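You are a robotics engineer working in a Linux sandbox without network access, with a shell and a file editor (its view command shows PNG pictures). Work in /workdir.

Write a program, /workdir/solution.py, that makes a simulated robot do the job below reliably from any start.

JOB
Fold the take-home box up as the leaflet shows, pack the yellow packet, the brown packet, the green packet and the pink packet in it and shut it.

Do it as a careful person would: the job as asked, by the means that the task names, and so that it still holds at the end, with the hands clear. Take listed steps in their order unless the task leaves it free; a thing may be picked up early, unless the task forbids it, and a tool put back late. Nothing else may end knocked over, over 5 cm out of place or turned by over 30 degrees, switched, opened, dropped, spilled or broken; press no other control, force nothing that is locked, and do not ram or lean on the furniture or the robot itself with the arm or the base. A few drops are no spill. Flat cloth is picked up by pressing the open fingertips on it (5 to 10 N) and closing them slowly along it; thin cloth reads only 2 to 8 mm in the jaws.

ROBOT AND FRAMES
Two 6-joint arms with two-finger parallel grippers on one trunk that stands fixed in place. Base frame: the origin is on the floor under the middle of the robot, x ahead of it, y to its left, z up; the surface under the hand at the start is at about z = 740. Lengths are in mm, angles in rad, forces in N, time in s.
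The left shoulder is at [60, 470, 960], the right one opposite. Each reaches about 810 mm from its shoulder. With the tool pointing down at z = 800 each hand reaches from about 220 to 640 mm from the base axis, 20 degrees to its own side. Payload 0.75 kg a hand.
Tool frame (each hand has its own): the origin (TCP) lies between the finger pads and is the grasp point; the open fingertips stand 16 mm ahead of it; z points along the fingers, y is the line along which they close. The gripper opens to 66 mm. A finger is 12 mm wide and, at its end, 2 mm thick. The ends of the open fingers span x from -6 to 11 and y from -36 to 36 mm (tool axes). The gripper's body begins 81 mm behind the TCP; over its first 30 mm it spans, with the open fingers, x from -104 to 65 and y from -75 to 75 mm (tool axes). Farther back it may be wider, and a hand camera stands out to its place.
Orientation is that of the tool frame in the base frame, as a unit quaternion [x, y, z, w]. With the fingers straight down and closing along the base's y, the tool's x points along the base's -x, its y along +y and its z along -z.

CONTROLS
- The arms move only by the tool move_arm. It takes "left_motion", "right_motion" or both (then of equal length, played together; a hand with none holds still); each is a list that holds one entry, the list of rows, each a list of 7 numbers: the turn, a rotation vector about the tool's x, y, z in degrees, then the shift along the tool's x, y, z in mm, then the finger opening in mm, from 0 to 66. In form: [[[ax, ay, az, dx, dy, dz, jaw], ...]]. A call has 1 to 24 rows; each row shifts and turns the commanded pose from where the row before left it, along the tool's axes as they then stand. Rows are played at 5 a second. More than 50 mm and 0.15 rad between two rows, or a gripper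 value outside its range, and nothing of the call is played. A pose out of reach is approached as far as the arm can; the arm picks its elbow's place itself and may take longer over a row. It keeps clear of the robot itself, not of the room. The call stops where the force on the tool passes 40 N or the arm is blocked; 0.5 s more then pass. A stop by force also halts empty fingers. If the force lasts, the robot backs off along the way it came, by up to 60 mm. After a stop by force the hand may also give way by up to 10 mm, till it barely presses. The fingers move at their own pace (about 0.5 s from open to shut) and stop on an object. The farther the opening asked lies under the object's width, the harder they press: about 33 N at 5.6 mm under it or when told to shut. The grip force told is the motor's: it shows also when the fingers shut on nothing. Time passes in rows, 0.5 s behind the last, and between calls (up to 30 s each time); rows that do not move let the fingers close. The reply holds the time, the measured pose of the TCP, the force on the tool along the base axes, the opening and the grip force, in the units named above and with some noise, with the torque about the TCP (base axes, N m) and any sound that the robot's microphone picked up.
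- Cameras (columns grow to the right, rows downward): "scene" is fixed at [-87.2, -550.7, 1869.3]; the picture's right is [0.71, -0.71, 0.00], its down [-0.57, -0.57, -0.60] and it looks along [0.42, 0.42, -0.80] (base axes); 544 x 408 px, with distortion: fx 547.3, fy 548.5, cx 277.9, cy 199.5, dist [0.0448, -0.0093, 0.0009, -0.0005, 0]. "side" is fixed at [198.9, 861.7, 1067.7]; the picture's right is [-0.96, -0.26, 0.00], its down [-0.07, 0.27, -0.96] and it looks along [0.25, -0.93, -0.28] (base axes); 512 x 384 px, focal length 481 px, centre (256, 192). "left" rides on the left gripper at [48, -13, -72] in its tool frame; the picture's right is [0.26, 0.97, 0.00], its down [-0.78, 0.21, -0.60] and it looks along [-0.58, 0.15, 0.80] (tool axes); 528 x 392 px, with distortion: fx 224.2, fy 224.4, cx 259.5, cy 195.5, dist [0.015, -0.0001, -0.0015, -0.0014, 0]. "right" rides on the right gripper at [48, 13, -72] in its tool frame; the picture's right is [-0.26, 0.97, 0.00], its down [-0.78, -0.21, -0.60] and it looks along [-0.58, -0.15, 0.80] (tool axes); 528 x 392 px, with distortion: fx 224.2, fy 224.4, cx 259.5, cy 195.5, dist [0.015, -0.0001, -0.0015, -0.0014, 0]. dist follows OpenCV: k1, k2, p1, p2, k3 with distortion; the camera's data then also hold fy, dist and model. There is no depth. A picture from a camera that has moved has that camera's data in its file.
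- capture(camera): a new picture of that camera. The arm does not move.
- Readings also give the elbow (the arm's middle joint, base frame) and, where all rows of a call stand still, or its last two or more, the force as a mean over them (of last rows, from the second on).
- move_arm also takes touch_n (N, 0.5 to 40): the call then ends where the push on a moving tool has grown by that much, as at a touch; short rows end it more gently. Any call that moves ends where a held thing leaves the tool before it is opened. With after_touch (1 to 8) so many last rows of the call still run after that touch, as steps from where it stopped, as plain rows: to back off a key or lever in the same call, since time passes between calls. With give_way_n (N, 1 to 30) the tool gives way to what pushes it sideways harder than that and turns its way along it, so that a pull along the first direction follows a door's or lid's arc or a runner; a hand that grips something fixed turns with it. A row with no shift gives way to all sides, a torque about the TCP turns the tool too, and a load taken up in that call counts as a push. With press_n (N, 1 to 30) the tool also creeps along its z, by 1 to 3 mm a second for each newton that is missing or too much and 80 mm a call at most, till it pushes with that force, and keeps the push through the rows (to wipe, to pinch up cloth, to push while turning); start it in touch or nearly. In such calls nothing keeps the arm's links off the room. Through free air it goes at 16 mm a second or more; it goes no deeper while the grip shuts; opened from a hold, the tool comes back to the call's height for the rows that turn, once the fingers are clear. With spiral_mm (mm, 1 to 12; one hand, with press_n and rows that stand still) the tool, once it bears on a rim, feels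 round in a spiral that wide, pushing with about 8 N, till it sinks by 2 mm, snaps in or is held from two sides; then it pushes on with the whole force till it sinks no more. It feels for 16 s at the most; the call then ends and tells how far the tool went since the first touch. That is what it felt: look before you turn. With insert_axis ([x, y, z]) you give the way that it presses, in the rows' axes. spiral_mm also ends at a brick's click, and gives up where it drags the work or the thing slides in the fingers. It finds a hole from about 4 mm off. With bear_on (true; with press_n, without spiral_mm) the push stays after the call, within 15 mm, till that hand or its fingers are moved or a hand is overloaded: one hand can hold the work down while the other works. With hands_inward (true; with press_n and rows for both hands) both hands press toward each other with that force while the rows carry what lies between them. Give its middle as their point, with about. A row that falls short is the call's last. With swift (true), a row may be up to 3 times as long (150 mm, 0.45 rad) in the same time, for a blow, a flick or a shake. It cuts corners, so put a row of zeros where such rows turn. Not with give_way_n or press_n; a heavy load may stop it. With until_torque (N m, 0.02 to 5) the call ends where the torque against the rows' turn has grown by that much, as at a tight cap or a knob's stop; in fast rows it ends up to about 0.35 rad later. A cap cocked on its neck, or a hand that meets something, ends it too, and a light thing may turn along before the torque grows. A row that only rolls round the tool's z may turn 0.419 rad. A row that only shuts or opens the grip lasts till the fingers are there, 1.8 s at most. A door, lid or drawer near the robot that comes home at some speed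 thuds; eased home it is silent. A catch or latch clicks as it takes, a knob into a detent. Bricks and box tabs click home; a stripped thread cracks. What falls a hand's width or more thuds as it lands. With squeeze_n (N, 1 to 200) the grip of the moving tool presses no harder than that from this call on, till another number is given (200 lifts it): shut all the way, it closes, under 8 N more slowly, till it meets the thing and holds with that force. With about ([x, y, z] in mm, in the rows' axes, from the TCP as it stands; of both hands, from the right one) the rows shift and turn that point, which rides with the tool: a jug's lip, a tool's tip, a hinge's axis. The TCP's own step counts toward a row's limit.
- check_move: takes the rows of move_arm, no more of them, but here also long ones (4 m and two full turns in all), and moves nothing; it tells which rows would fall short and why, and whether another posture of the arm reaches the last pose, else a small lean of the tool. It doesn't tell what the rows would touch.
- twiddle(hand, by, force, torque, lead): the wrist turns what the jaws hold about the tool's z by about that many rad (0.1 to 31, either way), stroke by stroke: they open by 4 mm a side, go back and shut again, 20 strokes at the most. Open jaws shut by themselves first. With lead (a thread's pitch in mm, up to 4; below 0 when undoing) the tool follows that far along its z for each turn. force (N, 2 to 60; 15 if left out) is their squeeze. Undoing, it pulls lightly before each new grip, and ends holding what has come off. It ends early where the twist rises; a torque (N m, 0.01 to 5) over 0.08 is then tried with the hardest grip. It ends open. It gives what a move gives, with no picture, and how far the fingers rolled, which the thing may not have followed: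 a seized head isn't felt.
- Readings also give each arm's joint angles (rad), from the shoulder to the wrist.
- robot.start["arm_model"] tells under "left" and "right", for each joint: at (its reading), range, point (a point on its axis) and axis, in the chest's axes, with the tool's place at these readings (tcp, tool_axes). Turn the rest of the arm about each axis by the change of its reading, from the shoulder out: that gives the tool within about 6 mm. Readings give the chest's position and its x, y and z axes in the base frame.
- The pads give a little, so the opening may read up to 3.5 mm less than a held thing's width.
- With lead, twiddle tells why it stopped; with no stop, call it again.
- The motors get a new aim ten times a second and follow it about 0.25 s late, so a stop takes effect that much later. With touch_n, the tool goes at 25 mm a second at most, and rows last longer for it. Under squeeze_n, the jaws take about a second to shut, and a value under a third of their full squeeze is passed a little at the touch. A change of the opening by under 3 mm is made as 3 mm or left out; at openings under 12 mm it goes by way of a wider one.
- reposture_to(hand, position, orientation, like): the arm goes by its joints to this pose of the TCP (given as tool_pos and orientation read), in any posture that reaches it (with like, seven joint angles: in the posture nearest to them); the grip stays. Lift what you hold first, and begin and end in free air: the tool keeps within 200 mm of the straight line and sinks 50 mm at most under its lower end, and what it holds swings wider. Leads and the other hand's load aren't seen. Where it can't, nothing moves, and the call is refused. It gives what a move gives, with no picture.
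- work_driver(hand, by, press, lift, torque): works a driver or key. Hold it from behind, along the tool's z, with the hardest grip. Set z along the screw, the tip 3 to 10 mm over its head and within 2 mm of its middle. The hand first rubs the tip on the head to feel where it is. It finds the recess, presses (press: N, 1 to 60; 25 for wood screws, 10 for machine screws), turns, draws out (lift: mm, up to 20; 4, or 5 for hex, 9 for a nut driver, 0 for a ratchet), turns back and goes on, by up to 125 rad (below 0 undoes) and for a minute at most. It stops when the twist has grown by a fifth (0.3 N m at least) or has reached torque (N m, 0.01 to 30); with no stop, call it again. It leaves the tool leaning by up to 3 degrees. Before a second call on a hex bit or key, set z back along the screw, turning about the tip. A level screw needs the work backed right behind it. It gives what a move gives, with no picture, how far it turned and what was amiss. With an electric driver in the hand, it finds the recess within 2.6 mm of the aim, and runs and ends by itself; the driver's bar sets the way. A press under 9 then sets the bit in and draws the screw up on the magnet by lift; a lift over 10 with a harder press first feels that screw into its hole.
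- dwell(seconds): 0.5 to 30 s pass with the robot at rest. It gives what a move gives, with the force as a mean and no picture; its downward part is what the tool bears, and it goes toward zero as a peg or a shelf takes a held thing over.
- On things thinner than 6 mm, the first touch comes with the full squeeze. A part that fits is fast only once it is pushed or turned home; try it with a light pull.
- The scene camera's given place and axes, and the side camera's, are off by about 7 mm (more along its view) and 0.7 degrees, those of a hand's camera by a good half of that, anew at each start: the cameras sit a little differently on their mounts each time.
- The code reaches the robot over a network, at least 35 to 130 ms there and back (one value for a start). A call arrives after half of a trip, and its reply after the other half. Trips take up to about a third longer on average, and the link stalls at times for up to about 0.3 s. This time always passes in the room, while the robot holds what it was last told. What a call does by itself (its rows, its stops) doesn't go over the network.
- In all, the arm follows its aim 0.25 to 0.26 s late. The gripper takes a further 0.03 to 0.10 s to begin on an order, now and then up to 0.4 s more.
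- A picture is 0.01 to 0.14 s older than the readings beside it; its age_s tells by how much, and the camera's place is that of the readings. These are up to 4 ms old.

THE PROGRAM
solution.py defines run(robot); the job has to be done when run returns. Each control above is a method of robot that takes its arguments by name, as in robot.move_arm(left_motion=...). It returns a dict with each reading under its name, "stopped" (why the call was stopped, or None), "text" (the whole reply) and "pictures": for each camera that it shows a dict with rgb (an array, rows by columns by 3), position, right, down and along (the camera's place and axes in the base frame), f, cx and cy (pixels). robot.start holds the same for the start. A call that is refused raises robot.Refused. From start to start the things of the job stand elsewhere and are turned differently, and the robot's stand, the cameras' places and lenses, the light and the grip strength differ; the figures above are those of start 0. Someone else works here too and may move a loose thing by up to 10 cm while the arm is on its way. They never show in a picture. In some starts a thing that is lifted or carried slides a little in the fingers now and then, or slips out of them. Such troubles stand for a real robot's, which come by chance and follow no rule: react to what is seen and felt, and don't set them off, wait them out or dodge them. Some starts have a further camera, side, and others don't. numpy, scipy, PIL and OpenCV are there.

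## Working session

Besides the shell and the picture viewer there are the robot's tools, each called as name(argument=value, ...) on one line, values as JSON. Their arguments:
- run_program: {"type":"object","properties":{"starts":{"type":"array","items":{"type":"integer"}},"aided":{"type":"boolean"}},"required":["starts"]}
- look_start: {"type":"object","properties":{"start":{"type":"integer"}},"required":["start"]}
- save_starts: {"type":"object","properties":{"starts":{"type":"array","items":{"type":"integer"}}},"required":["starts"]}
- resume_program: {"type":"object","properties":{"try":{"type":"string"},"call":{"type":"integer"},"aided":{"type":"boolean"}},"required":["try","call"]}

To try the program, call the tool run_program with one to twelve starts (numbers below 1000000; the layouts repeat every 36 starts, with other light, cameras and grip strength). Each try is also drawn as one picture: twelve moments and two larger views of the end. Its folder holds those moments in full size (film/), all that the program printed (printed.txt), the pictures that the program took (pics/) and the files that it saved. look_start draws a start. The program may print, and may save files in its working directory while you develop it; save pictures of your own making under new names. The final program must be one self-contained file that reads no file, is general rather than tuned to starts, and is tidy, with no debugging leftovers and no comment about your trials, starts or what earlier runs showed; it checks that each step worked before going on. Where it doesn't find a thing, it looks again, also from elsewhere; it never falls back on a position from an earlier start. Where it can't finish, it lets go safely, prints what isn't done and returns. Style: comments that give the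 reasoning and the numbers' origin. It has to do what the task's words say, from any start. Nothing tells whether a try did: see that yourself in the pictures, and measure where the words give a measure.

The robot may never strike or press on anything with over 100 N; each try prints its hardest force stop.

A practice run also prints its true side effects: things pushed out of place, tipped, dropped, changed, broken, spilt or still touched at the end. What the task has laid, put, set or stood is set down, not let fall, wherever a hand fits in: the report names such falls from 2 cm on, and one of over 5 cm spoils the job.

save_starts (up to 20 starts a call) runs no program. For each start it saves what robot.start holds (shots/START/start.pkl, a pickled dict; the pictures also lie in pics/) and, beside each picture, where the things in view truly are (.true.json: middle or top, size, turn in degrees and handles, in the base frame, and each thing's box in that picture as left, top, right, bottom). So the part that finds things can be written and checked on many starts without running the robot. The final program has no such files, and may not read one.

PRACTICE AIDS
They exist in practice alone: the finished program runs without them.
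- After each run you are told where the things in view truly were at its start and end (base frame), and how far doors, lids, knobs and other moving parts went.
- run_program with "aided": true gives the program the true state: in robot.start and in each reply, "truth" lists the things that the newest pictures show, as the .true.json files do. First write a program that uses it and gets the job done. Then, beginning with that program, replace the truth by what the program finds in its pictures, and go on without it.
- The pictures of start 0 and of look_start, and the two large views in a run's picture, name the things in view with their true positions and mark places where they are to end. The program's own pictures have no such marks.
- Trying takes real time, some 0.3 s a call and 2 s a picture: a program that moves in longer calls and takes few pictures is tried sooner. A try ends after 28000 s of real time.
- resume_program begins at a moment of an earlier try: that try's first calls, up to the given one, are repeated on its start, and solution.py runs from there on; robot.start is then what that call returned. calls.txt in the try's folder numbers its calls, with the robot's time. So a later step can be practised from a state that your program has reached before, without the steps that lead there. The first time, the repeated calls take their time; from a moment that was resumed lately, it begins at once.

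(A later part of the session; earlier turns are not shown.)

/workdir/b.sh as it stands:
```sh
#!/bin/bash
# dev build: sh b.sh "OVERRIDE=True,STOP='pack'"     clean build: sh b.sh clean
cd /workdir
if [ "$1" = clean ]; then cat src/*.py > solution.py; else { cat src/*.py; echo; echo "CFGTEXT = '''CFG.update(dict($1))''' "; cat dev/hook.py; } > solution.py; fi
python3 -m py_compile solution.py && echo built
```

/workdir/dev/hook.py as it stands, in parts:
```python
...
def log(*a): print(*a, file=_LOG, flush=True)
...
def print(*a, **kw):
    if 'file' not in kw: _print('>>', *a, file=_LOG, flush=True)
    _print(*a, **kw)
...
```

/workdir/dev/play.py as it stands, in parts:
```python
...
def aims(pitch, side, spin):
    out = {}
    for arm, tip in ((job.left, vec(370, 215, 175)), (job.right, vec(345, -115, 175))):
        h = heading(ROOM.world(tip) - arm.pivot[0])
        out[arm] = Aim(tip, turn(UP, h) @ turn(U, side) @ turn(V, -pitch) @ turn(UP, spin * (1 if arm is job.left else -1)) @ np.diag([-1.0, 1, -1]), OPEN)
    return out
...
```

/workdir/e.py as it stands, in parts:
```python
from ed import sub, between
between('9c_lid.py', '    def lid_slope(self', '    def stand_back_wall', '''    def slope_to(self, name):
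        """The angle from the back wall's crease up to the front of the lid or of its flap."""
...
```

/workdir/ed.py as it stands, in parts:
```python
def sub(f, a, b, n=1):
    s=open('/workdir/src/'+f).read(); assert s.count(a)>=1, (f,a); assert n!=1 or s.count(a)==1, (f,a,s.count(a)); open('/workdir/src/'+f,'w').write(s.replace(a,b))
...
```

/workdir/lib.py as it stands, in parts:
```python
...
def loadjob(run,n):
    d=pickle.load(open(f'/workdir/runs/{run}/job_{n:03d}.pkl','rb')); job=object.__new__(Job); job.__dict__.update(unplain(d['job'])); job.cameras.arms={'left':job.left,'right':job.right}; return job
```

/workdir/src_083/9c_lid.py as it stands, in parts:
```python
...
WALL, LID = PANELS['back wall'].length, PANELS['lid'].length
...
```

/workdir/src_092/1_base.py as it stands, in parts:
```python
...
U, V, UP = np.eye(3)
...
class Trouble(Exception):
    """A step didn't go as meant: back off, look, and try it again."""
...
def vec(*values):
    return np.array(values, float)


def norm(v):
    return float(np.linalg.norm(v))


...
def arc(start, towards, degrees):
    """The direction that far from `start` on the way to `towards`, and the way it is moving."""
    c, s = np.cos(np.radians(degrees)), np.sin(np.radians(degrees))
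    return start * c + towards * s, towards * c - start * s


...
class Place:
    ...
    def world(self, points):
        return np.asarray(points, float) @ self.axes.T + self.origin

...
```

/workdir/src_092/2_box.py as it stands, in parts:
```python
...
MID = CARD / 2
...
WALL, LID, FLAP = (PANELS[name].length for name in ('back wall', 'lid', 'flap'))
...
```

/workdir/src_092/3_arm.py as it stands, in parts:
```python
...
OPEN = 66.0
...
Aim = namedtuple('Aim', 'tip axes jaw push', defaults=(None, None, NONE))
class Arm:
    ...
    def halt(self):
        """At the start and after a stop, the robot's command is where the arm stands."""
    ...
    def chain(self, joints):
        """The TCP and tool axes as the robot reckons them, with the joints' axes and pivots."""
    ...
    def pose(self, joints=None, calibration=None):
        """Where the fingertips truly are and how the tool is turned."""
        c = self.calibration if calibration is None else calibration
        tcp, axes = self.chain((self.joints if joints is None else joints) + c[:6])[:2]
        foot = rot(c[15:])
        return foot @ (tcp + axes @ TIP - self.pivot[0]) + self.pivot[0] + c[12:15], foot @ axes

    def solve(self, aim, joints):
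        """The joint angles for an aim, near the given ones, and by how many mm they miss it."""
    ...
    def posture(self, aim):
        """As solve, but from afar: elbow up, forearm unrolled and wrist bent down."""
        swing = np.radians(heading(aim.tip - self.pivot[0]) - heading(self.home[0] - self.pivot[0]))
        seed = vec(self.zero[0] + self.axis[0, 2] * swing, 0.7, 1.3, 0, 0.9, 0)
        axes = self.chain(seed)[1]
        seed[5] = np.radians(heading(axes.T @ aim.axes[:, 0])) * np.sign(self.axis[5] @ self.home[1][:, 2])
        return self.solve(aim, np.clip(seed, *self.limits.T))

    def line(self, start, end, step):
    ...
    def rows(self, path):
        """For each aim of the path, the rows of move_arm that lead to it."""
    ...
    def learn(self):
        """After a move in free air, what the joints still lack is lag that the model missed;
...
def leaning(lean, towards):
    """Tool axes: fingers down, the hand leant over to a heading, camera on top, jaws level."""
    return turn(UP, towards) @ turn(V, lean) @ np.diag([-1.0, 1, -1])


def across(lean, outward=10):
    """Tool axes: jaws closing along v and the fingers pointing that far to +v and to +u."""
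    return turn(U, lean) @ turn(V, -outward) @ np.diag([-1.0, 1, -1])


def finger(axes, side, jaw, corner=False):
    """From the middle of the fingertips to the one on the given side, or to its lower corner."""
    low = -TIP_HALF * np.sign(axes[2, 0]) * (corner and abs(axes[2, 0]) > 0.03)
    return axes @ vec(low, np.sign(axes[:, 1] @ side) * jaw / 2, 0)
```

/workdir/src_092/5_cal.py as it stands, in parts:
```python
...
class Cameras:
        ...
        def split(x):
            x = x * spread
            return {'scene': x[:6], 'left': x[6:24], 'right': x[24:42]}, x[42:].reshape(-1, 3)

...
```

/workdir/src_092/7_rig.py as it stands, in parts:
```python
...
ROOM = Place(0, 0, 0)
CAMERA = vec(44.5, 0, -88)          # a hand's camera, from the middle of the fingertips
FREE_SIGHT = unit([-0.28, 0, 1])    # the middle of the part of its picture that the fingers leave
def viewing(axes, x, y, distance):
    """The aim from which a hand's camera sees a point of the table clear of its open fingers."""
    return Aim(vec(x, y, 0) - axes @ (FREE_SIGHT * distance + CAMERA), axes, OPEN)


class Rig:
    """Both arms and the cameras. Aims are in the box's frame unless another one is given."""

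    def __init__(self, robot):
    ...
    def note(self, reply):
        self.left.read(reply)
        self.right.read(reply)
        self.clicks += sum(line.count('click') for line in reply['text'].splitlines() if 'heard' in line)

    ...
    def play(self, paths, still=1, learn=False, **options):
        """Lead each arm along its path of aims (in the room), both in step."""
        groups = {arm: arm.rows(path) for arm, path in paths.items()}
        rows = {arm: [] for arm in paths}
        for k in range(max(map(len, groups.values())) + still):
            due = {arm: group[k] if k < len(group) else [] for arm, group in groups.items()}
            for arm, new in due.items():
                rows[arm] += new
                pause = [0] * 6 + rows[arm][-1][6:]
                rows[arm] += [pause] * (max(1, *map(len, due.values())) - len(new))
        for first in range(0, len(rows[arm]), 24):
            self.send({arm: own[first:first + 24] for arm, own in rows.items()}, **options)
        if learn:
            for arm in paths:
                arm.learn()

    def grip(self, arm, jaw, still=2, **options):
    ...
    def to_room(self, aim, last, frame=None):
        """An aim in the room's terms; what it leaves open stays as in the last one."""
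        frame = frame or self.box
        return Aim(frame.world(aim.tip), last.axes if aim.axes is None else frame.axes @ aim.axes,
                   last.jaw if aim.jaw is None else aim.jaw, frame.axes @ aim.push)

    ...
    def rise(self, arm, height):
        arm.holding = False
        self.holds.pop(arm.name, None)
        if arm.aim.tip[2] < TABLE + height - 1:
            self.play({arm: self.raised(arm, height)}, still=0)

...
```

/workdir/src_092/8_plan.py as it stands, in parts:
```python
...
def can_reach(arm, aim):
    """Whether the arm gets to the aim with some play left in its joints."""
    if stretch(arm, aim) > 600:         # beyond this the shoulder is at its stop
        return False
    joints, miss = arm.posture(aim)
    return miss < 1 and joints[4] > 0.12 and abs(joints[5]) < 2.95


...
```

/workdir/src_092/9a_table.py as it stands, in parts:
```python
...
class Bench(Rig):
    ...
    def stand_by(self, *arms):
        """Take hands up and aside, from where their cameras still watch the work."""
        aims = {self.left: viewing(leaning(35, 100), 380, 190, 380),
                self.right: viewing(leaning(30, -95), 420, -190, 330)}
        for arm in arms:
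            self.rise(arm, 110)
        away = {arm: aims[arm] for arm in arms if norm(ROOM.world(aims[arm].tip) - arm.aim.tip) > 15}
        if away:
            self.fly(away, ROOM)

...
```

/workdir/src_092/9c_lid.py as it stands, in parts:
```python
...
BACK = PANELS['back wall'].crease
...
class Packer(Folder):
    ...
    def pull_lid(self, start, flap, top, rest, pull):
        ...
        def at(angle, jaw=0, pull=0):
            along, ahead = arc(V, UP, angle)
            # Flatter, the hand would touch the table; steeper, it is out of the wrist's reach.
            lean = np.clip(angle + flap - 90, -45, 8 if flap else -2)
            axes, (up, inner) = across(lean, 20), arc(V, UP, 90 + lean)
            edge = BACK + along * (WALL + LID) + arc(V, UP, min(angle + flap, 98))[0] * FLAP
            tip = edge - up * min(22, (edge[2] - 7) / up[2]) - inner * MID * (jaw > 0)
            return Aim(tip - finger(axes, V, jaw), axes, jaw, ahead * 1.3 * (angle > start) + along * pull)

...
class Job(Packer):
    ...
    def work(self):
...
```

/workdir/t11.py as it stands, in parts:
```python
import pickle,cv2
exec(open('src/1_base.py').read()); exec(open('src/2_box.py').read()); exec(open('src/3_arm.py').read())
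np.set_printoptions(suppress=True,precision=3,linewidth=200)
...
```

```bash
cd /workdir && cat ed.py && cat > e1.py <<'E'
from ed import sub, between
sub('3_arm.py', '''        return self.solve(aim, np.clip(seed, *self.limits.T))
''', '''        joints, miss = self.solve(aim, np.clip(seed, *self.limits.T))
        if joints[4] < 0:       # half a turn of forearm and hand gives the same pose
            joints[3:] = joints[3:] * [1, -1, 1] - np.pi * np.sign(joints[3:]) * [1, 0, 1]
            joints, miss = self.solve(aim, np.clip(joints, *self.limits.T))
        return joints, miss

    def astray(self):
        """Whether the wrist has rolled round the wrong way, or the hand is far short of its aim."""
        return (self.joints[4] < -0.1 or abs(self.joints[3]) > 2.7
                or self.adrift and norm(self.pose()[0] - self.aim.tip) > 25)
''')
sub('8_plan.py', "return miss < 1 and joints[4] > 0.12 and abs(joints[5]) < 2.95",
    "return miss < 1 and abs(joints[3]) < 1.6 and joints[4] > 0.12 and abs(joints[5]) < 2.95")
sub('7_rig.py', '''    return Aim(vec(x, y, 0) - axes @ (FREE_SIGHT * distance + CAMERA), axes, OPEN)

''', '''    return Aim(vec(x, y, 0) - axes @ (FREE_SIGHT * distance + CAMERA), axes, OPEN)


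STAND_BY = {'left': viewing(leaning(35, 100), 380, 190, 380), 'right': viewing(leaning(30, -95), 420, -190, 330)}

''')
sub('7_rig.py', '''        if learn:
            for arm in paths:
                arm.learn()
''', '''        for arm in paths if learn else ():
            if arm.astray():
                self.recover(arm)
                raise Trouble(f"the {arm.name} hand couldn't follow its path")
            arm.learn()

    def recover(self, arm):
        """Lift the hand, and take the arm by its joints to a known posture, clear of the work."""
        arm.halt()
        self.rise(arm, 200)
        joints = arm.posture(self.to_room(STAND_BY[arm.name], arm.aim, ROOM))[0]
        tcp, axes = arm.chain(joints)[:2]
        self.note(self.robot.reposture_to(hand=arm.name, position=tcp.tolist(),
                                          orientation=Rotation.from_matrix(axes).as_quat().tolist(),
                                          like=np.insert(joints, 2, 0).tolist()))
        arm.halt()
        arm.command = tcp, axes
''')
sub('7_rig.py', '''        """Lead each arm along its path of aims (in the room), both in step."""''',
 '''        """Lead each arm along its path of aims (in the room), both in step, and keep `still` for
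        so many rows. Paths that end in free air can be checked and learnt from."""''')
sub('9a_table.py', '''        aims = {self.left: viewing(leaning(35, 100), 380, 190, 380),
                self.right: viewing(leaning(30, -95), 420, -190, 330)}
        for arm in arms:
            self.rise(arm, 110)
        away = {arm: aims[arm] for arm in arms if norm(ROOM.world(aims[arm].tip) - arm.aim.tip) > 15}
''', '''        for arm in arms:
            self.rise(arm, 110)
        away = {arm: STAND_BY[arm.name] for arm in arms
                if norm(ROOM.world(STAND_BY[arm.name].tip) - arm.aim.tip) > 15}
''')
sub('9c_lid.py', '''            axes, (up, inner) = across(lean, 20), arc(V, UP, 90 + lean)
''', '''            axes, (up, inner) = across(lean, 10 if flap else 18), arc(V, UP, 90 + lean)
''')
E
python3 e1.py; python3 chk.py; cat > t35.py <<'E'
from lib import *
def at(angle, flap, jaw=0, outward=20, low=-45):
    along, ahead = arc(V, UP, angle)
    lean = np.clip(angle + flap - 90, low, 8 if flap else -2)
    axes, (up, inner) = across(lean, outward), arc(V, UP, 90 + lean)
    edge = BACK + along * (WALL + LID) + arc(V, UP, min(angle + flap, 98))[0] * FLAP
    tip = edge - up * min(22, (edge[2] - 7) / up[2]) - inner * MID * (jaw > 0)
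    return Aim(tip - finger(axes, V, jaw), axes, jaw)
for run in sorted(glob.glob('runs/094_*')):
  run=run[5:]
  n=[int(l.split()[2]) for l in open(f'runs/{run}/log.txt') if l.startswith('STEP') and 'stand the back' in l][1]
  job=loadjob(run,n); a=job.left; out=[]
  for flap,outward in ((0,20),(0,18),(0,15),(55,20),(55,10),(66,10),(66,5)):
    j=None; J=[];M=[]
    for ang in np.linspace(3,97 if flap==0 else 64,30):
        aim=job.to_room(at(ang,flap,np.interp(ang,[5,20,35],[60,45,0]),outward),a.aim)
        j,m=a.posture(aim) if j is None else a.solve(aim,j)
        J.append(j);M.append(m)
    J=np.array(J); out.append(f'{flap}/{outward}: j4<{J[:,3].max():.1f} j5>{J[:,4].min():.2f} m{max(M):.0f}')
  print(run[-3:],job.box.pose.round(),' | '.join(out))
E
python3 t35.py
```

```text
def sub(f, a, b, n=1):
    s=open('/workdir/src/'+f).read(); assert s.count(a)>=1, (f,a); assert n!=1 or s.count(a)==1, (f,a,s.count(a)); open('/workdir/src/'+f,'w').write(s.replace(a,b))
def between(f, a, b, new):
    s=open('/workdir/src/'+f).read(); assert s.count(a)==1, (f,a,s.count(a)); i=s.index(a); j=s.index(b,i) if b else len(s); open('/workdir/src/'+f,'w').write(s[:i]+new+s[j:])
unknown set()
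unused {'run'}
unused attrs set()
unknown self. set()
lines 2463 longer than 120: 7
145 [388. -73.   1.] 0/20: j4<2.2 j5>0.32 m0 | 0/18: j4<2.1 j5>0.37 m0 | 0/15: j4<2.0 j5>0.45 m0 | 55/20: j4<2.1 j5>0.12 m0 | 55/10: j4<1.3 j5>0.36 m0 | 66/10: j4<0.6 j5>0.33 m0 | 66/5: j4<0.6 j5>0.46 m0
146 [404. -75.  -0.] 0/20: j4<2.0 j5>0.39 m0 | 0/18: j4<1.9 j5>0.44 m0 | 0/15: j4<1.8 j5>0.52 m1 | 55/20: j4<1.8 j5>0.19 m0 | 55/10: j4<1.1 j5>0.44 m0 | 66/10: j4<0.5 j5>0.41 m0 | 66/5: j4<0.5 j5>0.54 m0
147 [391. -76.  -1.] 0/20: j4<2.2 j5>0.35 m0 | 0/18: j4<2.1 j5>0.41 m0 | 0/15: j4<2.0 j5>0.48 m0 | 55/20: j4<2.1 j5>0.16 m0 | 55/10: j4<1.3 j5>0.40 m0 | 66/10: j4<0.7 j5>0.37 m0 | 66/5: j4<0.6 j5>0.50 m0
148 [397. -74.   0.] 0/20: j4<2.2 j5>0.32 m0 | 0/18: j4<2.1 j5>0.38 m0 | 0/15: j4<2.0 j5>0.45 m0 | 55/20: j4<2.0 j5>0.13 m0 | 55/10: j4<1.3 j5>0.37 m0 | 66/10: j4<0.7 j5>0.34 m0 | 66/5: j4<0.6 j5>0.46 m0
149 [399. -76.  -0.] 0/20: j4<2.2 j5>0.37 m0 | 0/18: j4<2.1 j5>0.42 m0 | 0/15: j4<1.9 j5>0.50 m0 | 55/20: j4<2.0 j5>0.17 m0 | 55/10: j4<1.3 j5>0.41 m0 | 66/10: j4<0.6 j5>0.38 m0 | 66/5: j4<0.6 j5>0.51 m0
150 [399. -76.   0.] 0/20: j4<2.2 j5>0.32 m0 | 0/18: j4<2.1 j5>0.37 m0 | 0/15: j4<2.0 j5>0.45 m0 | 55/20: j4<2.0 j5>0.13 m0 | 55/10: j4<1.3 j5>0.37 m0 | 66/10: j4<0.7 j5>0.34 m0 | 66/5: j4<0.6 j5>0.47 m0
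151 [397. -77.   1.] 0/20: j4<2.2 j5>0.36 m0 | 0/18: j4<2.1 j5>0.41 m0 | 0/15: j4<1.9 j5>0.49 m0 | 55/20: j4<2.0 j5>0.17 m0 | 55/10: j4<1.3 j5>0.41 m0 | 66/10: j4<0.6 j5>0.38 m0 | 66/5: j4<0.6 j5>0.51 m0
152 [385. -76.  -0.] 0/20: j4<2.2 j5>0.31 m0 | 0/18: j4<2.1 j5>0.37 m0 | 0/15: j4<1.9 j5>0.44 m0 | 55/20: j4<2.0 j5>0.12 m0 | 55/10: j4<1.3 j5>0.36 m0 | 66/10: j4<0.6 j5>0.33 m0 | 66/5: j4<0.5 j5>0.46 m0
153 [388. -73.  -0.] 0/20: j4<2.1 j5>0.36 m0 | 0/18: j4<2.0 j5>0.41 m0 | 0/15: j4<1.9 j5>0.49 m0 | 55/20: j4<2.0 j5>0.16 m0 | 55/10: j4<1.2 j5>0.40 m0 | 66/10: j4<0.6 j5>0.37 m0 | 66/5: j4<0.6 j5>0.50 m0
154 [392. -76.  -0.] 0/20: j4<2.1 j5>0.35 m0 | 0/18: j4<2.0 j5>0.40 m0 | 0/15: j4<1.9 j5>0.48 m0 | 55/20: j4<1.9 j5>0.15 m0 | 55/10: j4<1.2 j5>0.40 m0 | 66/10: j4<0.5 j5>0.37 m0 | 66/5: j4<0.5 j5>0.49 m0
155 [388. -74.   1.] 0/20: j4<2.3 j5>0.31 m0 | 0/18: j4<2.2 j5>0.36 m0 | 0/15: j4<2.0 j5>0.44 m0 | 55/20: j4<2.1 j5>0.12 m0 | 55/10: j4<1.3 j5>0.36 m0 | 66/10: j4<0.6 j5>0.33 m0 | 66/5: j4<0.6 j5>0.45 m0
156 [389. -75.  -0.] 0/20: j4<2.1 j5>0.34 m0 | 0/18: j4<2.0 j5>0.40 m0 | 0/15: j4<1.9 j5>0.47 m0 | 55/20: j4<2.0 j5>0.15 m0 | 55/10: j4<1.2 j5>0.39 m0 | 66/10: j4<0.5 j5>0.36 m0 | 66/5: j4<0.5 j5>0.49 m0
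```

```bash
cd /workdir && cat > dev/p3.py <<'E'
# first fly with the old posture, to provoke the wrong way round
_po = Arm.posture
def po(self, aim):
    if getattr(job, 'provoked', 0) or self.name != 'left': return _po(self, aim)
    job.provoked = 1
    j, m = _po(self, aim)
    j[3:] = j[3:] * [1, -1, 1] - np.pi * np.sign(j[3:]) * [1, 0, 1]
    return self.solve(aim, j)
Arm.posture = po
E
sh b.sh "RUN='094_start155',CALL=324,MAX=4,PRE='p3',STOP='pack'"
```

```text
built
```

resume_program(try="094_start155", call=324, aided=true)

```text
start 155: the program ran to its end; ended at 867 s after 163 calls; force stops 0; side effects: none; picture: runs/095_start155/film.png
truly, at the start (base frame, mm): take-home box middle [337.0, 132.0, 742.0], turned 1.0 degrees; packet middle [299.0, -215.0, 752.0], turned -88.0 degrees; take-home box inside top [337.0, 134.0, 743.0], turned 1.0 degrees; packet middle [625.0, -150.0, 752.0], turned 16.0 degrees; packet middle [467.0, -195.0, 752.0], turned -82.0 degrees; packet middle [620.0, -302.0, 752.0], turned 168.0 degrees; take-home box front wall middle [338.0, 24.0, 742.0], turned to -0.0 degrees (shut 90.0, open 0.0); take-home box wall top middle [339.0, -1.0, 742.0], turned to 0.0 degrees (shut 90.0, open 0.0); take-home box inner wall middle [339.0, -26.0, 742.0], turned to 0.0 degrees (shut 90.0, open 0.0); take-home box right front ear middle [451.0, 23.0, 742.0], turned to -0.0 degrees (shut 90.0, open 0.0); take-home box right side middle [450.0, 134.0, 742.0], turned to -0.0 degrees (shut 90.0, open 0.0); take-home box left front ear middle [226.0, 20.0, 742.0], turned to -0.0 degrees (shut 90.0, open 0.0); take-home box left side middle [224.0, 130.0, 742.0], turned to -0.0 degrees (shut 90.0, open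 0.0); take-home box back wall middle [335.0, 240.0, 742.0], turned to -0.1 degrees (shut 90.0, open 0.0); take-home box right back ear middle [448.0, 241.0, 742.0], turned to 0.0 degrees (shut 90.0, open 0.0); take-home box left back ear middle [222.0, 238.0, 742.0], turned to 0.0 degrees (shut 90.0, open 0.0)
truly, at the end (base frame, mm): take-home box middle [386.0, -79.0, 741.0], turned 1.0 degrees; packet middle [241.0, -252.0, 752.0], turned -91.0 degrees; take-home box inside top [386.0, -77.0, 743.0], turned 1.0 degrees; packet middle [625.0, -150.0, 752.0], turned 16.0 degrees; packet middle [466.0, -216.0, 752.0], turned -165.0 degrees; packet middle [620.0, -302.0, 752.0], turned 168.0 degrees; take-home box lid flap middle [383.0, 147.0, 905.0], turned to 58.0 degrees (shut 90.0, open 0.0); take-home box wall top middle [388.0, -162.0, 785.0], turned to 89.4 degrees (shut 90.0, open 0.0); take-home box inner wall middle [388.0, -158.0, 763.0], turned to 89.6 degrees (shut 90.0, open 0.0); take-home box front wall middle [388.0, -165.0, 763.0], turned to 89.3 degrees (shut 90.0, open 0.0); take-home box right front ear middle [452.0, -161.0, 763.0], turned to 89.5 degrees (shut 90.0, open 0.0); take-home box left front ear middle [323.0, -163.0, 763.0], turned to 89.5 degrees (shut 90.0, open 0.0); take-home box right side middle [478.0, -77.0, 763.0], turned to 90.2 degrees (shut 90.0, open 0.0); take-home box left side middle [295.0, -80.0, 763.0], turned to 89.8 degrees (shut 90.0, open 0.0); take-home box lid middle [384.0, 96.0, 829.0], turned to 7.2 degrees (shut 90.0, open 0.0); take-home box right lid wing middle [469.0, 87.0, 842.0], turned to 97.4 degrees (shut 90.0, open 0.0)
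truly, parts that move: take-home box front wall turns from 90 (shut) to 0 (open) degrees: -0 at the start, -0.1 to 90.7 on the way, 89.3 at the end; take-home box wall top turns from 90 (shut) to 0 (open) degrees: 0 at the start, 0 to 98.1 on the way, 89.4 at the end; take-home box inner wall turns from 90 (shut) to 0 (open) degrees: 0 at the start, 0 to 110.1 on the way, 89.6 at the end; take-home box right front ear turns from 90 (shut) to 0 (open) degrees: -0 at the start, -78.3 to 147.8 on the way, 89.5 at the end; take-home box right side turns from 90 (shut) to 0 (open) degrees: -0 at the start, -0 to 160.7 on the way, 90.2 at the end; take-home box left front ear turns from 90 (shut) to 0 (open) degrees: -0 at the start, -65.6 to 149.7 on the way, 89.5 at the end; take-home box left side turns from 90 (shut) to 0 (open) degrees: -0 at the start, -0 to 156.8 on the way, 89.8 at the end; take-home box back wall turns from 90 (shut) to 0 (open) degrees: -0.1 at the start, -0.7 to 90.6 on the way, 40 at the end
Trouble when trying to stand the back wall up: the left hand couldn't follow its path
STOPPED by hook
calls 487 t866 steps 33 last: pack the yellow packet | T[386 -79 -5] ns=90 nfe=90 nbe=86 fs=90 ffe=90 fbe=86 fw=89 wt=89 iw=90 bw=40 l=7 nwg=89 fwg=97 fl=58
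```

```bash
cd /workdir && head -48 runs/095_start155/log.txt | grep -v PACKET | cut -c1-200; python3 lg.py 095_start155 | grep -v PACKET | cut -c1-150 | tail -32;  python3 lg.py 094_start152 | grep -v PACKET | cut -c1-220 | head -30; grep -B4 -A1 "passed its limit" runs/094_start15[23]/log.txt | grep -v PACKET| cut -c1-260
```

```text
STEP call 324 t567 stand the back wall up | T[387 -75 1] ns=90 nfe=90 nbe=86 fs=90 ffe=90 fbe=85 fw=89 wt=90 iw=89 fl=1
     !! 325 None ['left hand out of reach, approached as far as the arm can: row 19 (row 19: joint 6 at its end (1 is at the shoulder); short by 5.0 mm and 0.105 rad)']
   325  572 pull_lid:2171        L[-4 314 103]d[-4 -5 26]F[-3 1 0]w61 R[-0 26 7]d[-1 -1 1]F[-0 0 23]w0 T[387 -75 1] ns=90 nbe=86 fs=90 ffe=90 fbe=85 fw=89 wt=90 iw=89 fl=1 
   326  573 pull_lid:2171        L[-4 315 102]d[-4 -4 25]F[-3 2 0]w61 R[-0 26 7]d[-1 -1 1]F[1 -0 22]w0 T[387 -75 1] ns=90 nbe=86 fs=90 ffe=90 fbe=85 fw=89 wt=90 iw=89 fl=1 
     !! 327 None ["left hand out of reach, approached as far as the arm can: row 2 (row 2: the arm can't take that pose from this posture; short by 24.0 mm and 0.035 rad)"]
   327  574 recover:1081         L[-6 315 101]d[-1 0 -99]F[-2 -1 -1]w61 R[-0 25 6]d[-1 -1 1]F[-0 -1 23]w0 T[387 -75 1] ns=90 nbe=86 fs=90 ffe=90 fbe=85 fw=89 wt=90 iw=89 fl=1 
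   328  578 recover:1084         R[-0 25 6]d[-1 -1 1]F[-1 -1 22]w0 T[387 -75 1] ns=90 nfe=90 nbe=86 fs=90 ffe=90 fbe=85 fw=89 wt=90 iw=89 
>> Trouble when trying to stand the back wall up: the left hand couldn't follow its path
   329  579 withdraw:2428        R[0 25 7]d[0 -1 1]F[-1 -0 14]w0 T[387 -75 1] ns=90 nfe=90 nbe=86 fs=90 ffe=90 fbe=85 fw=89 wt=90 iw=89 
   330  580 withdraw:2432        R[0 25 7]d[0 -1 1]F[-1 -1 15]w0 T[387 -75 1] ns=90 nfe=90 nbe=86 fs=90 ffe=90 fbe=85 fw=89 wt=90 iw=89 
   331  581 withdraw:2432        R[0 26 7]d[0 -1 1]F[-1 -0 -3]w0 T[387 -75 1] ns=90 nfe=90 nbe=86 fs=90 ffe=90 fbe=85 fw=89 wt=90 iw=89 
   332  582 withdraw:2434        R[1 -3 46]d[0 -0 -1]F[3 4 -3]w0 T[387 -75 1] ns=90 nfe=90 nbe=86 fs=90 ffe=90 fbe=85 fw=89 wt=90 iw=89 
   333  584 withdraw:2435        R[-1 -4 108]d[-1 -1 -2]F[-1 -1 -3]w0 T[387 -75 1] ns=90 nfe=90 nbe=86 fs=90 ffe=90 fbe=85 fw=89 wt=90 iw=89 
   334  586 stand_by:1413        T[387 -75 1] ns=90 nfe=90 fs=90 ffe=90 fw=89 wt=90 iw=89 l=6 fl=1 
  LOOK 337 q=0.67 cpu5.3 [387.8 -72.2 0.8] err[0.8 2.8 0.2] ns=90 nfe=90 nbe=83? fs=90 ffe=90 fbe=83? fw=90 wt=84(90) iw=95(89) bw=4(-1) l=2(6) 
STEP call 337 t586 stand the back wall up | T[387 -75 1] ns=90 nfe=90 fs=90 ffe=90 fw=89 wt=90 iw=89 l=6 fl=1
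   338  595 hold:1155            R[-2 30 98]d[-2 6 2]F[-4 -4 1]w0 T[387 -75 1] ns=90 nfe=90 nbe=86 fs=90 ffe=90 fbe=85 fw=89 wt=90 iw=89 
   339  597 hold:1156            R[-0 25 20]d[-0 1 3]F[-3 -3 3]w0 T[387 -75 1] ns=90 nfe=90 nbe=86 fs=90 ffe=90 fbe=85 fw=89 wt=90 iw=89 
   340  598 hold:1157            R[-1 23 6]d[-1 -1 -0]F[1 2 25]w0 T[387 -75 1] ns=90 nfe=90 nbe=86 fs=90 ffe=90 fbe=85 fw=89 wt=90 iw=89 
   341  600 hover:1420           L[-0 296 132]d[-0 1 -2]F[-4 2 1]w66 R[-1 23 6]d[-1 -1 -0]F[2 2 24]w0 T[387 -75 1] ns=90 nfe=90 nbe=86 fs=90 ffe=90 fbe=85 fw=89 wt=90 iw=89 
  LOOK 343 q=0.76 cpu0.1 [387.6 -73.6 0.8] err[0.6 1.4 0.2] ns=90 nfe=90 nbe=83(86) fs=90 ffe=90 fbe=83 fw=90 wt=84(90) iw=95(89) bw=2 l=3? 
   344  606 pull_lid:2171        L[3 318 79]d[3 -1 2]F[2 -0 1]w60 R[0 24 6]d[-0 -1 0]F[1 3 22]w0 T[387 -75 1] ns=90 nfe=90 nbe=86 fs=90 fbe=85 fw=89 wt=90 iw=90 fl=1 
   345  607 pull_lid:2172        L[-2 317 25]d[-2 0 -2]F[-3 2 3]w60 R[0 24 6]d[-0 -1 0]F[1 2 22]w0 T[387 -75 1] ns=90 nfe=90 nbe=86 fs=90 fbe=85 fw=89 wt=90 iw=90 fl=1 
   346  610 pull_lid:2173        L[-3 266 122]d[-3 -1 -6]F[2 -3 -3]w2 R[-1 25 6]d[-1 -0 0]F[0 3 22]w0 T[387 -75 1] ns=90 nbe=86 fs=90 fbe=85 fw=89 wt=90 iw=90 bw=17 l=21 fl=7 
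   347  614 pull_lid:2176        R[0 24 6]d[-0 -1 0]F[-1 4 24]w0 T[387 -75 1] ns=90 nbe=90 fs=90 fbe=90 fw=89 wt=90 iw=90 bw=90 l=12 fl=-12 
   348  617 pull_lid:2178        R[0 24 6]d[-0 -1 0]F[0 3 24]w0 T[387 -75 1] ns=90 nbe=90 fs=90 fbe=90 fw=89 wt=90 iw=90 bw=90 l=11 fl=-12 
   349  620 pull_lid:2179        L[-2 231 165]d[-2 -3 1]F[4 -1 -0]w2 R[-0 24 6]d[-0 -1 0]F[-2 1 23]w0 T[387 -75 1] ns=90 nbe=86 fs=90 fbe=86 fw=89 wt=90 iw=90 bw=42 l=8 fl=-2 
   350  622 pull_lid:2181        L[-2 232 165]d[-2 -1 0]F[-1 0 1]w40 R[-0 24 6]d[-0 -1 0]F[-1 0 22]w0 T[387 -75 1] ns=90 nbe=86 fs=90 fbe=86 fw=89 wt=90 iw=90 bw=41 l=8 fl=-1 
   351  623 pull_lid:2182        L[-16 263 198]d[-1 -2 -2]F[3 -3 -1]w40 R[-0 24 6]d[-0 -1 0]F[-0 1 23]w0 T[387 -75 1] ns=90 nfe=90 nbe=86 fs=90 fbe=86 fw=89 wt=90 iw=90 bw=41 fl=-1 
   352  627 hover:1420           R[-0 24 6]d[-0 -2 0]F[-1 1 23]w0 T[387 -75 1] ns=90 nfe=90 nbe=86 fs=90 ffe=90 fbe=86 fw=89 wt=90 iw=90 bw=41 
  LOOK 354 q=0.66 cpu4.6 [388.2 -72.8 0.9] err[1.2 2.2 0.3] ns=90 nfe=90 nbe=83(86) fs=90 ffe=90 fbe=83(86) fw=90 wt=84(90) iw=95(90) bw=43 l=6? 
STEP call 354 t627 lay the lid back | T[387 -75 1] ns=90 nfe=90 nbe=86 fs=90 ffe=90 fbe=86 fw=89 wt=90 iw=90 bw=41 fl=-1
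   355  636 lay_lid_back:2200    L[-2 180 190]d[-2 -1 -1]F[-4 4 -2]w0 R[-1 23 6]d[-0 -2 0]F[-0 1 23]w0 T[387 -75 1] ns=90 nfe=90 nbe=86 fs=90 fbe=86 fw=89 wt=90 iw=90 bw=41 fl=-1 
   356  639 lay_lid_back:2201    L[-2 265 2]d[-2 2 -1]F[0 -1 17]w0 R[-1 23 6]d[-0 -2 0]F[1 3 20]w0 T[387 -75 1] ns=90 nbe=86 fs=90 fbe=85 fw=89 wt=90 iw=90 fl=1 
   357  643 lay_lid_back:2202    L[-2 265 2]d[-2 2 -1]F[2 -2 16]w0 R[-1 23 6]d[-0 -2 0]F[0 1 22]w0 T[387 -75 1] ns=90 nbe=86 fs=90 fbe=85 fw=89 wt=90 iw=90 fl=1 
   358  644 lay_lid_back:2203    L[-1 252 62]d[-1 0 -2]F[-1 1 -2]w0 R[-1 23 6]d[-0 -2 0]F[-1 -0 24]w0 T[387 -75 1] ns=90 nbe=86 fs=90 fbe=85 fw=89 wt=90 iw=90 bw=3 l=3 fl=1 
>> Trouble when trying to stand the back wall up: the left hand couldn't follow its path
  LOOK 337 q=0.67 [387.8 -72.2 0.8] err[0.8 2.8 0.2] ns=90 nfe=90 nbe=83? fs=90 ffe=90 fbe=83? fw=90 wt=84(90) iw=95(89) bw=4(-1)
STEP call 337 t586 stand the back wall up 
  LOOK 343 q=0.76 [387.6 -73.6 0.8] err[0.6 1.4 0.2] 
  LOOK 354 q=0.66 [388.2 -72.8 0.9] err[1.2 2.2 0.3] bw=43 l=6?
STEP call 354 t627 lay the lid back 
  LOOK 362 q=0.76 [387.8 -74.0 0.8] err[0.8 1.0 0.1] bw=4 l=2
STEP call 362 t650 fold the far wing up 
  LOOK 368 q=0.77 [387.8 -75.0 0.9] err[0.8 0.0 0.1] b=6
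  LOOK 381 q=0.72 [386.8 -76.3 1.0] err[-0.2 0.7 0.3] fwg=16(22)
  LOOK 384 q=0.71 [385.6 -76.1 0.8] err[-1.4 0.9 0.2] 
  LOOK 387 q=0.69 [386.7 -76.2 1.0] err[-0.3 0.8 0.3] 
STEP call 387 t687 fold the far wing up 
  LOOK 401 q=0.83 [386.6 -76.5 1.0] err[-0.4 0.5 0.4] fwg=94(98)
STEP call 401 t709 fold the near wing up 
  LOOK 415 q=0.82 [387.0 -76.5 0.9] err[-0.0 0.5 0.3] nwg=38
STEP call 415 t730 fold the near wing up 
  LOOK 428 q=0.80 [386.6 -76.6 0.8] err[-0.4 0.4 0.2] nwg=88
STEP call 428 t752 fold the flap up 
  LOOK 441 q=0.79 [386.8 -76.1 0.8] err[-0.2 0.9 0.2] fl=36
STEP call 441 t776 fold the flap up 
  LOOK 454 q=0.78 [387.1 -74.8 0.8] err[0.1 2.2 0.2] fl=59
STEP call 454 t800 raise the lid 
  LOOK 462 q=0.77 [387.4 -75.3 0.9] err[0.4 2.7 0.3] 
  LOOK 473 q=0.72 [387.5 -77.5 0.9] err[0.5 0.5 -0.1] bw=12 l=6?
STEP call 473 t836 raise the lid 
  LOOK 482 q=0.73 [387.5 -76.4 0.9] err[0.5 2.6 -0.0] bw=40
STEP call 482 t857 look into the tray 
  LOOK 487 q=0.68 [387.1 -76.0 0.9] err[1.1 3.0 -0.0] nbe=87? fbe=87?
STEP call 487 t866 pack the yellow packet 
>> STOPPED by hook
>> calls 487 t866 steps 33 last: pack the yellow packet | T[386 -79 -5] ns=90 nfe=90 nbe=86 fs=90 ffe=90 fbe=86 fw=89 wt=89 iw=90 bw=40 l=7 nwg=89 fwg
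STEP call 0 t0 find the things 
>> Trouble when trying to find the things: the right hand's camera didn't see the flat box well
STEP call 18 t29 find the things 
>> Trouble when trying to find the things: the right hand's camera didn't see the flat box well
STEP call 36 t58 find the things 
>> Trouble when trying to find the things: the right hand's camera didn't see the flat box well
STEP call 54 t88 find the things 
  SURVEY [423.0 71.2 12.0] [5.0 2.2 -0.3] table [209 -422] leaflet [618 36 -1] {'yellow': '[305 -251 74]', 'brown': '[390 -218 101]', 'green': '[570 -205 90]', 'pink': '[488 -191 76]'} sightings 6
STEP call 68 t108 move the brown packet aside 
  SLIP 81 Grasp(lean=10, skew=0, tilt=0, offset=0, opening=54)
STEP call 83 t140 move the pink packet aside 
  SLIP 96 Grasp(lean=10, skew=0, tilt=0, offset=0, opening=54)
STEP call 98 t163 slide the blank into reach 
  LOOK 105 q=0.81 [424.6 69.4 12.3] err[6.6 0.4 0.0] 
  LOOK 121 q=0.85 [405.1 4.0 -0.9] err[6.1 1.0 -0.3] 
STEP call 121 t199 calibrate the arms 
STEP call 131 t212 fold the near side up 
  LOOK 137 q=0.87 [400.1 5.2 -0.1] err[1.1 2.2 0.6] 
  LOOK 151 q=0.84 [400.0 3.8 -0.0] err[1.0 1.8 0.9] ns=30
STEP call 151 t244 fold the near side up 
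  LOOK 165 q=0.82 [399.4 3.6 -0.3] err[0.4 2.6 0.6] ns=93 nfe=-38 nbe=-38
STEP call 165 t268 slide the box into reach 
  LOOK 171 q=0.82 [399.9 2.5 -0.3] err[0.9 1.5 0.7] 
  LOOK 187 q=0.83 [377.7 0.4 -0.8] err[1.7 1.4 0.8] nbe=-34(-38)
STEP call 187 t300 fold the far side up 
  LOOK 193 q=0.81 [376.7 0.6 -0.9] err[0.7 1.6 0.6] 
  LOOK 206 q=0.81 [377.1 -0.1 -0.8] err[1.1 1.9 0.8] fs=18(21)
STEP call 206 t330 fold the far side up 
  LOOK 221 q=0.79 [376.1 -0.5 -0.6] err[1.1 1.5 0.7] fs=91 ffe=-38(-42) fbe=-38(-42)
STEP call 221 t354 fold the far back ear in 
runs/094_start152/log.txt-   233  380 fold_ear:1911        L[56 78 24]d[-19 26 -5]F[-5 7 -4]w2 R[-1 -46 5]d[-1 -2 -1]F[1 2 18]w0 T[373 -2 -0]/2 ns=92 nfe=-38 fs=87 ffe=-42 fbe=104 fw=2 bw=-1 
runs/094_start152/log.txt-   234  382 fold_ear:1911        L[71 56 23]d[-3 4 -6]F[-10 11 -3]w2 R[-0 -46 6]d[-1 -1 0]F[1 1 18]w0 T[373 -2 -0]/2 ns=92 nfe=-38 fs=86 ffe=-42 fbe=146 fw=2 bw=-1 
runs/094_start152/log.txt-   235  385 fold_ear:1912        L[72 57 23]d[-2 5 -6]F[-7 8 -5]w2 R[-0 -47 6]d[-0 -2 -0]F[1 3 16]w0 T[373 -3 -0]/2 ns=92 nfe=-38 fs=85 ffe=-42 fbe=146 fw=2 bw=-1 
runs/094_start152/log.txt-   236  388 fold_ear:1913        L[56 81 22]d[-1 3 -8]F[7 -6 -6]w2 R[-0 -47 5]d[-1 -2 -1]F[1 3 17]w0 T[373 -3 -1]/1 ns=92 nfe=-38 fs=87 ffe=-42 fbe=97 fw=1 bw=-1 
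runs/094_start152/log.txt:     !! 237 stopped in row 1 (right hand): the force on the tool passed its limit at 40 N (the readings are from after the stop); the commanded pose is now the measured one ['stopped in row 1 (right hand): the force on the tool passed
runs/094_start152/log.txt-   237  389 fold_ear:1914        L[55 81 26]d[-1 3 -3]F[-2 2 1]w24 R[-1 -47 5]d[-2 -2 -1]F[-0 -0 0]w0 T[375 -3 0] ns=92 nfe=-38 fs=87 ffe=-42 fbe=84 
runs/094_start152/log.txt:>> Trouble when trying to fold the far back ear in: stopped in row 1 (right hand): the force on the tool passed its limit at 40 N (the readings are from after the stop); the commanded pose is now the measured one
runs/094_start152/log.txt-   238  390 withdraw:2402        L[56 81 27]d[0 -0 1]F[-2 2 0]w24 R[-1 -48 5]d[-1 -3 -1]F[2 4 8]w0 T[375 -3 -0] ns=92 nfe=-38 fs=87 ffe=-42 fbe=84 
--
runs/094_start153/log.txt-STEP call 234 t417 fold the near front ear in | T[383 4 1] ns=90 nbe=86 fs=87 ffe=85 fbe=85
runs/094_start153/log.txt-   235  421 fold_ear:1907        L[1 40 6]d[-1 1 0]F[2 -1 14]w0 R[-106 -117 82]d[2 -1 -1]F[-0 -2 -0]w58 T[383 4 1] ns=90 nfe=-35 nbe=86 fs=87 ffe=85 fbe=85 
runs/094_start153/log.txt-   236  422 fold_ear:1908        L[1 40 6]d[-1 1 0]F[2 -2 15]w0 R[-109 -115 29]d[-1 1 1]F[0 1 2]w58 T[383 4 1] ns=90 nfe=-35 nbe=86 fs=87 ffe=85 fbe=85 
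runs/094_start153/log.txt:     !! 237 stopped in row 3 (left hand): the force on the tool passed its limit at 40 N (the readings are from after the stop); the commanded pose is now the measured one ['stopped in row 3 (left hand): the force on the tool passed i
runs/094_start153/log.txt-   237  424 fold_ear:1909        L[1 40 6]d[-1 1 0]F[0 -1 1]w0 R[-104 -119 27]d[-2 -1 -1]F[2 1 2]w2 T[382 4 1] ns=88 nfe=-14 nbe=86 fs=87 ffe=85 fbe=85 
runs/094_start153/log.txt:>> Trouble when trying to fold the near front ear in: stopped in row 3 (left hand): the force on the tool passed its limit at 40 N (the readings are from after the stop); the commanded pose is now the measured one
runs/094_start153/log.txt-   238  424 withdraw:2402        L[0 41 5]d[-2 1 -1]F[3 -5 13]w0 R[-104 -119 27]d[-0 0 -0]F[2 2 3]w2 T[382 4 1] ns=87 nfe=-14 nbe=86 fs=87 ffe=85 fbe=85 
```

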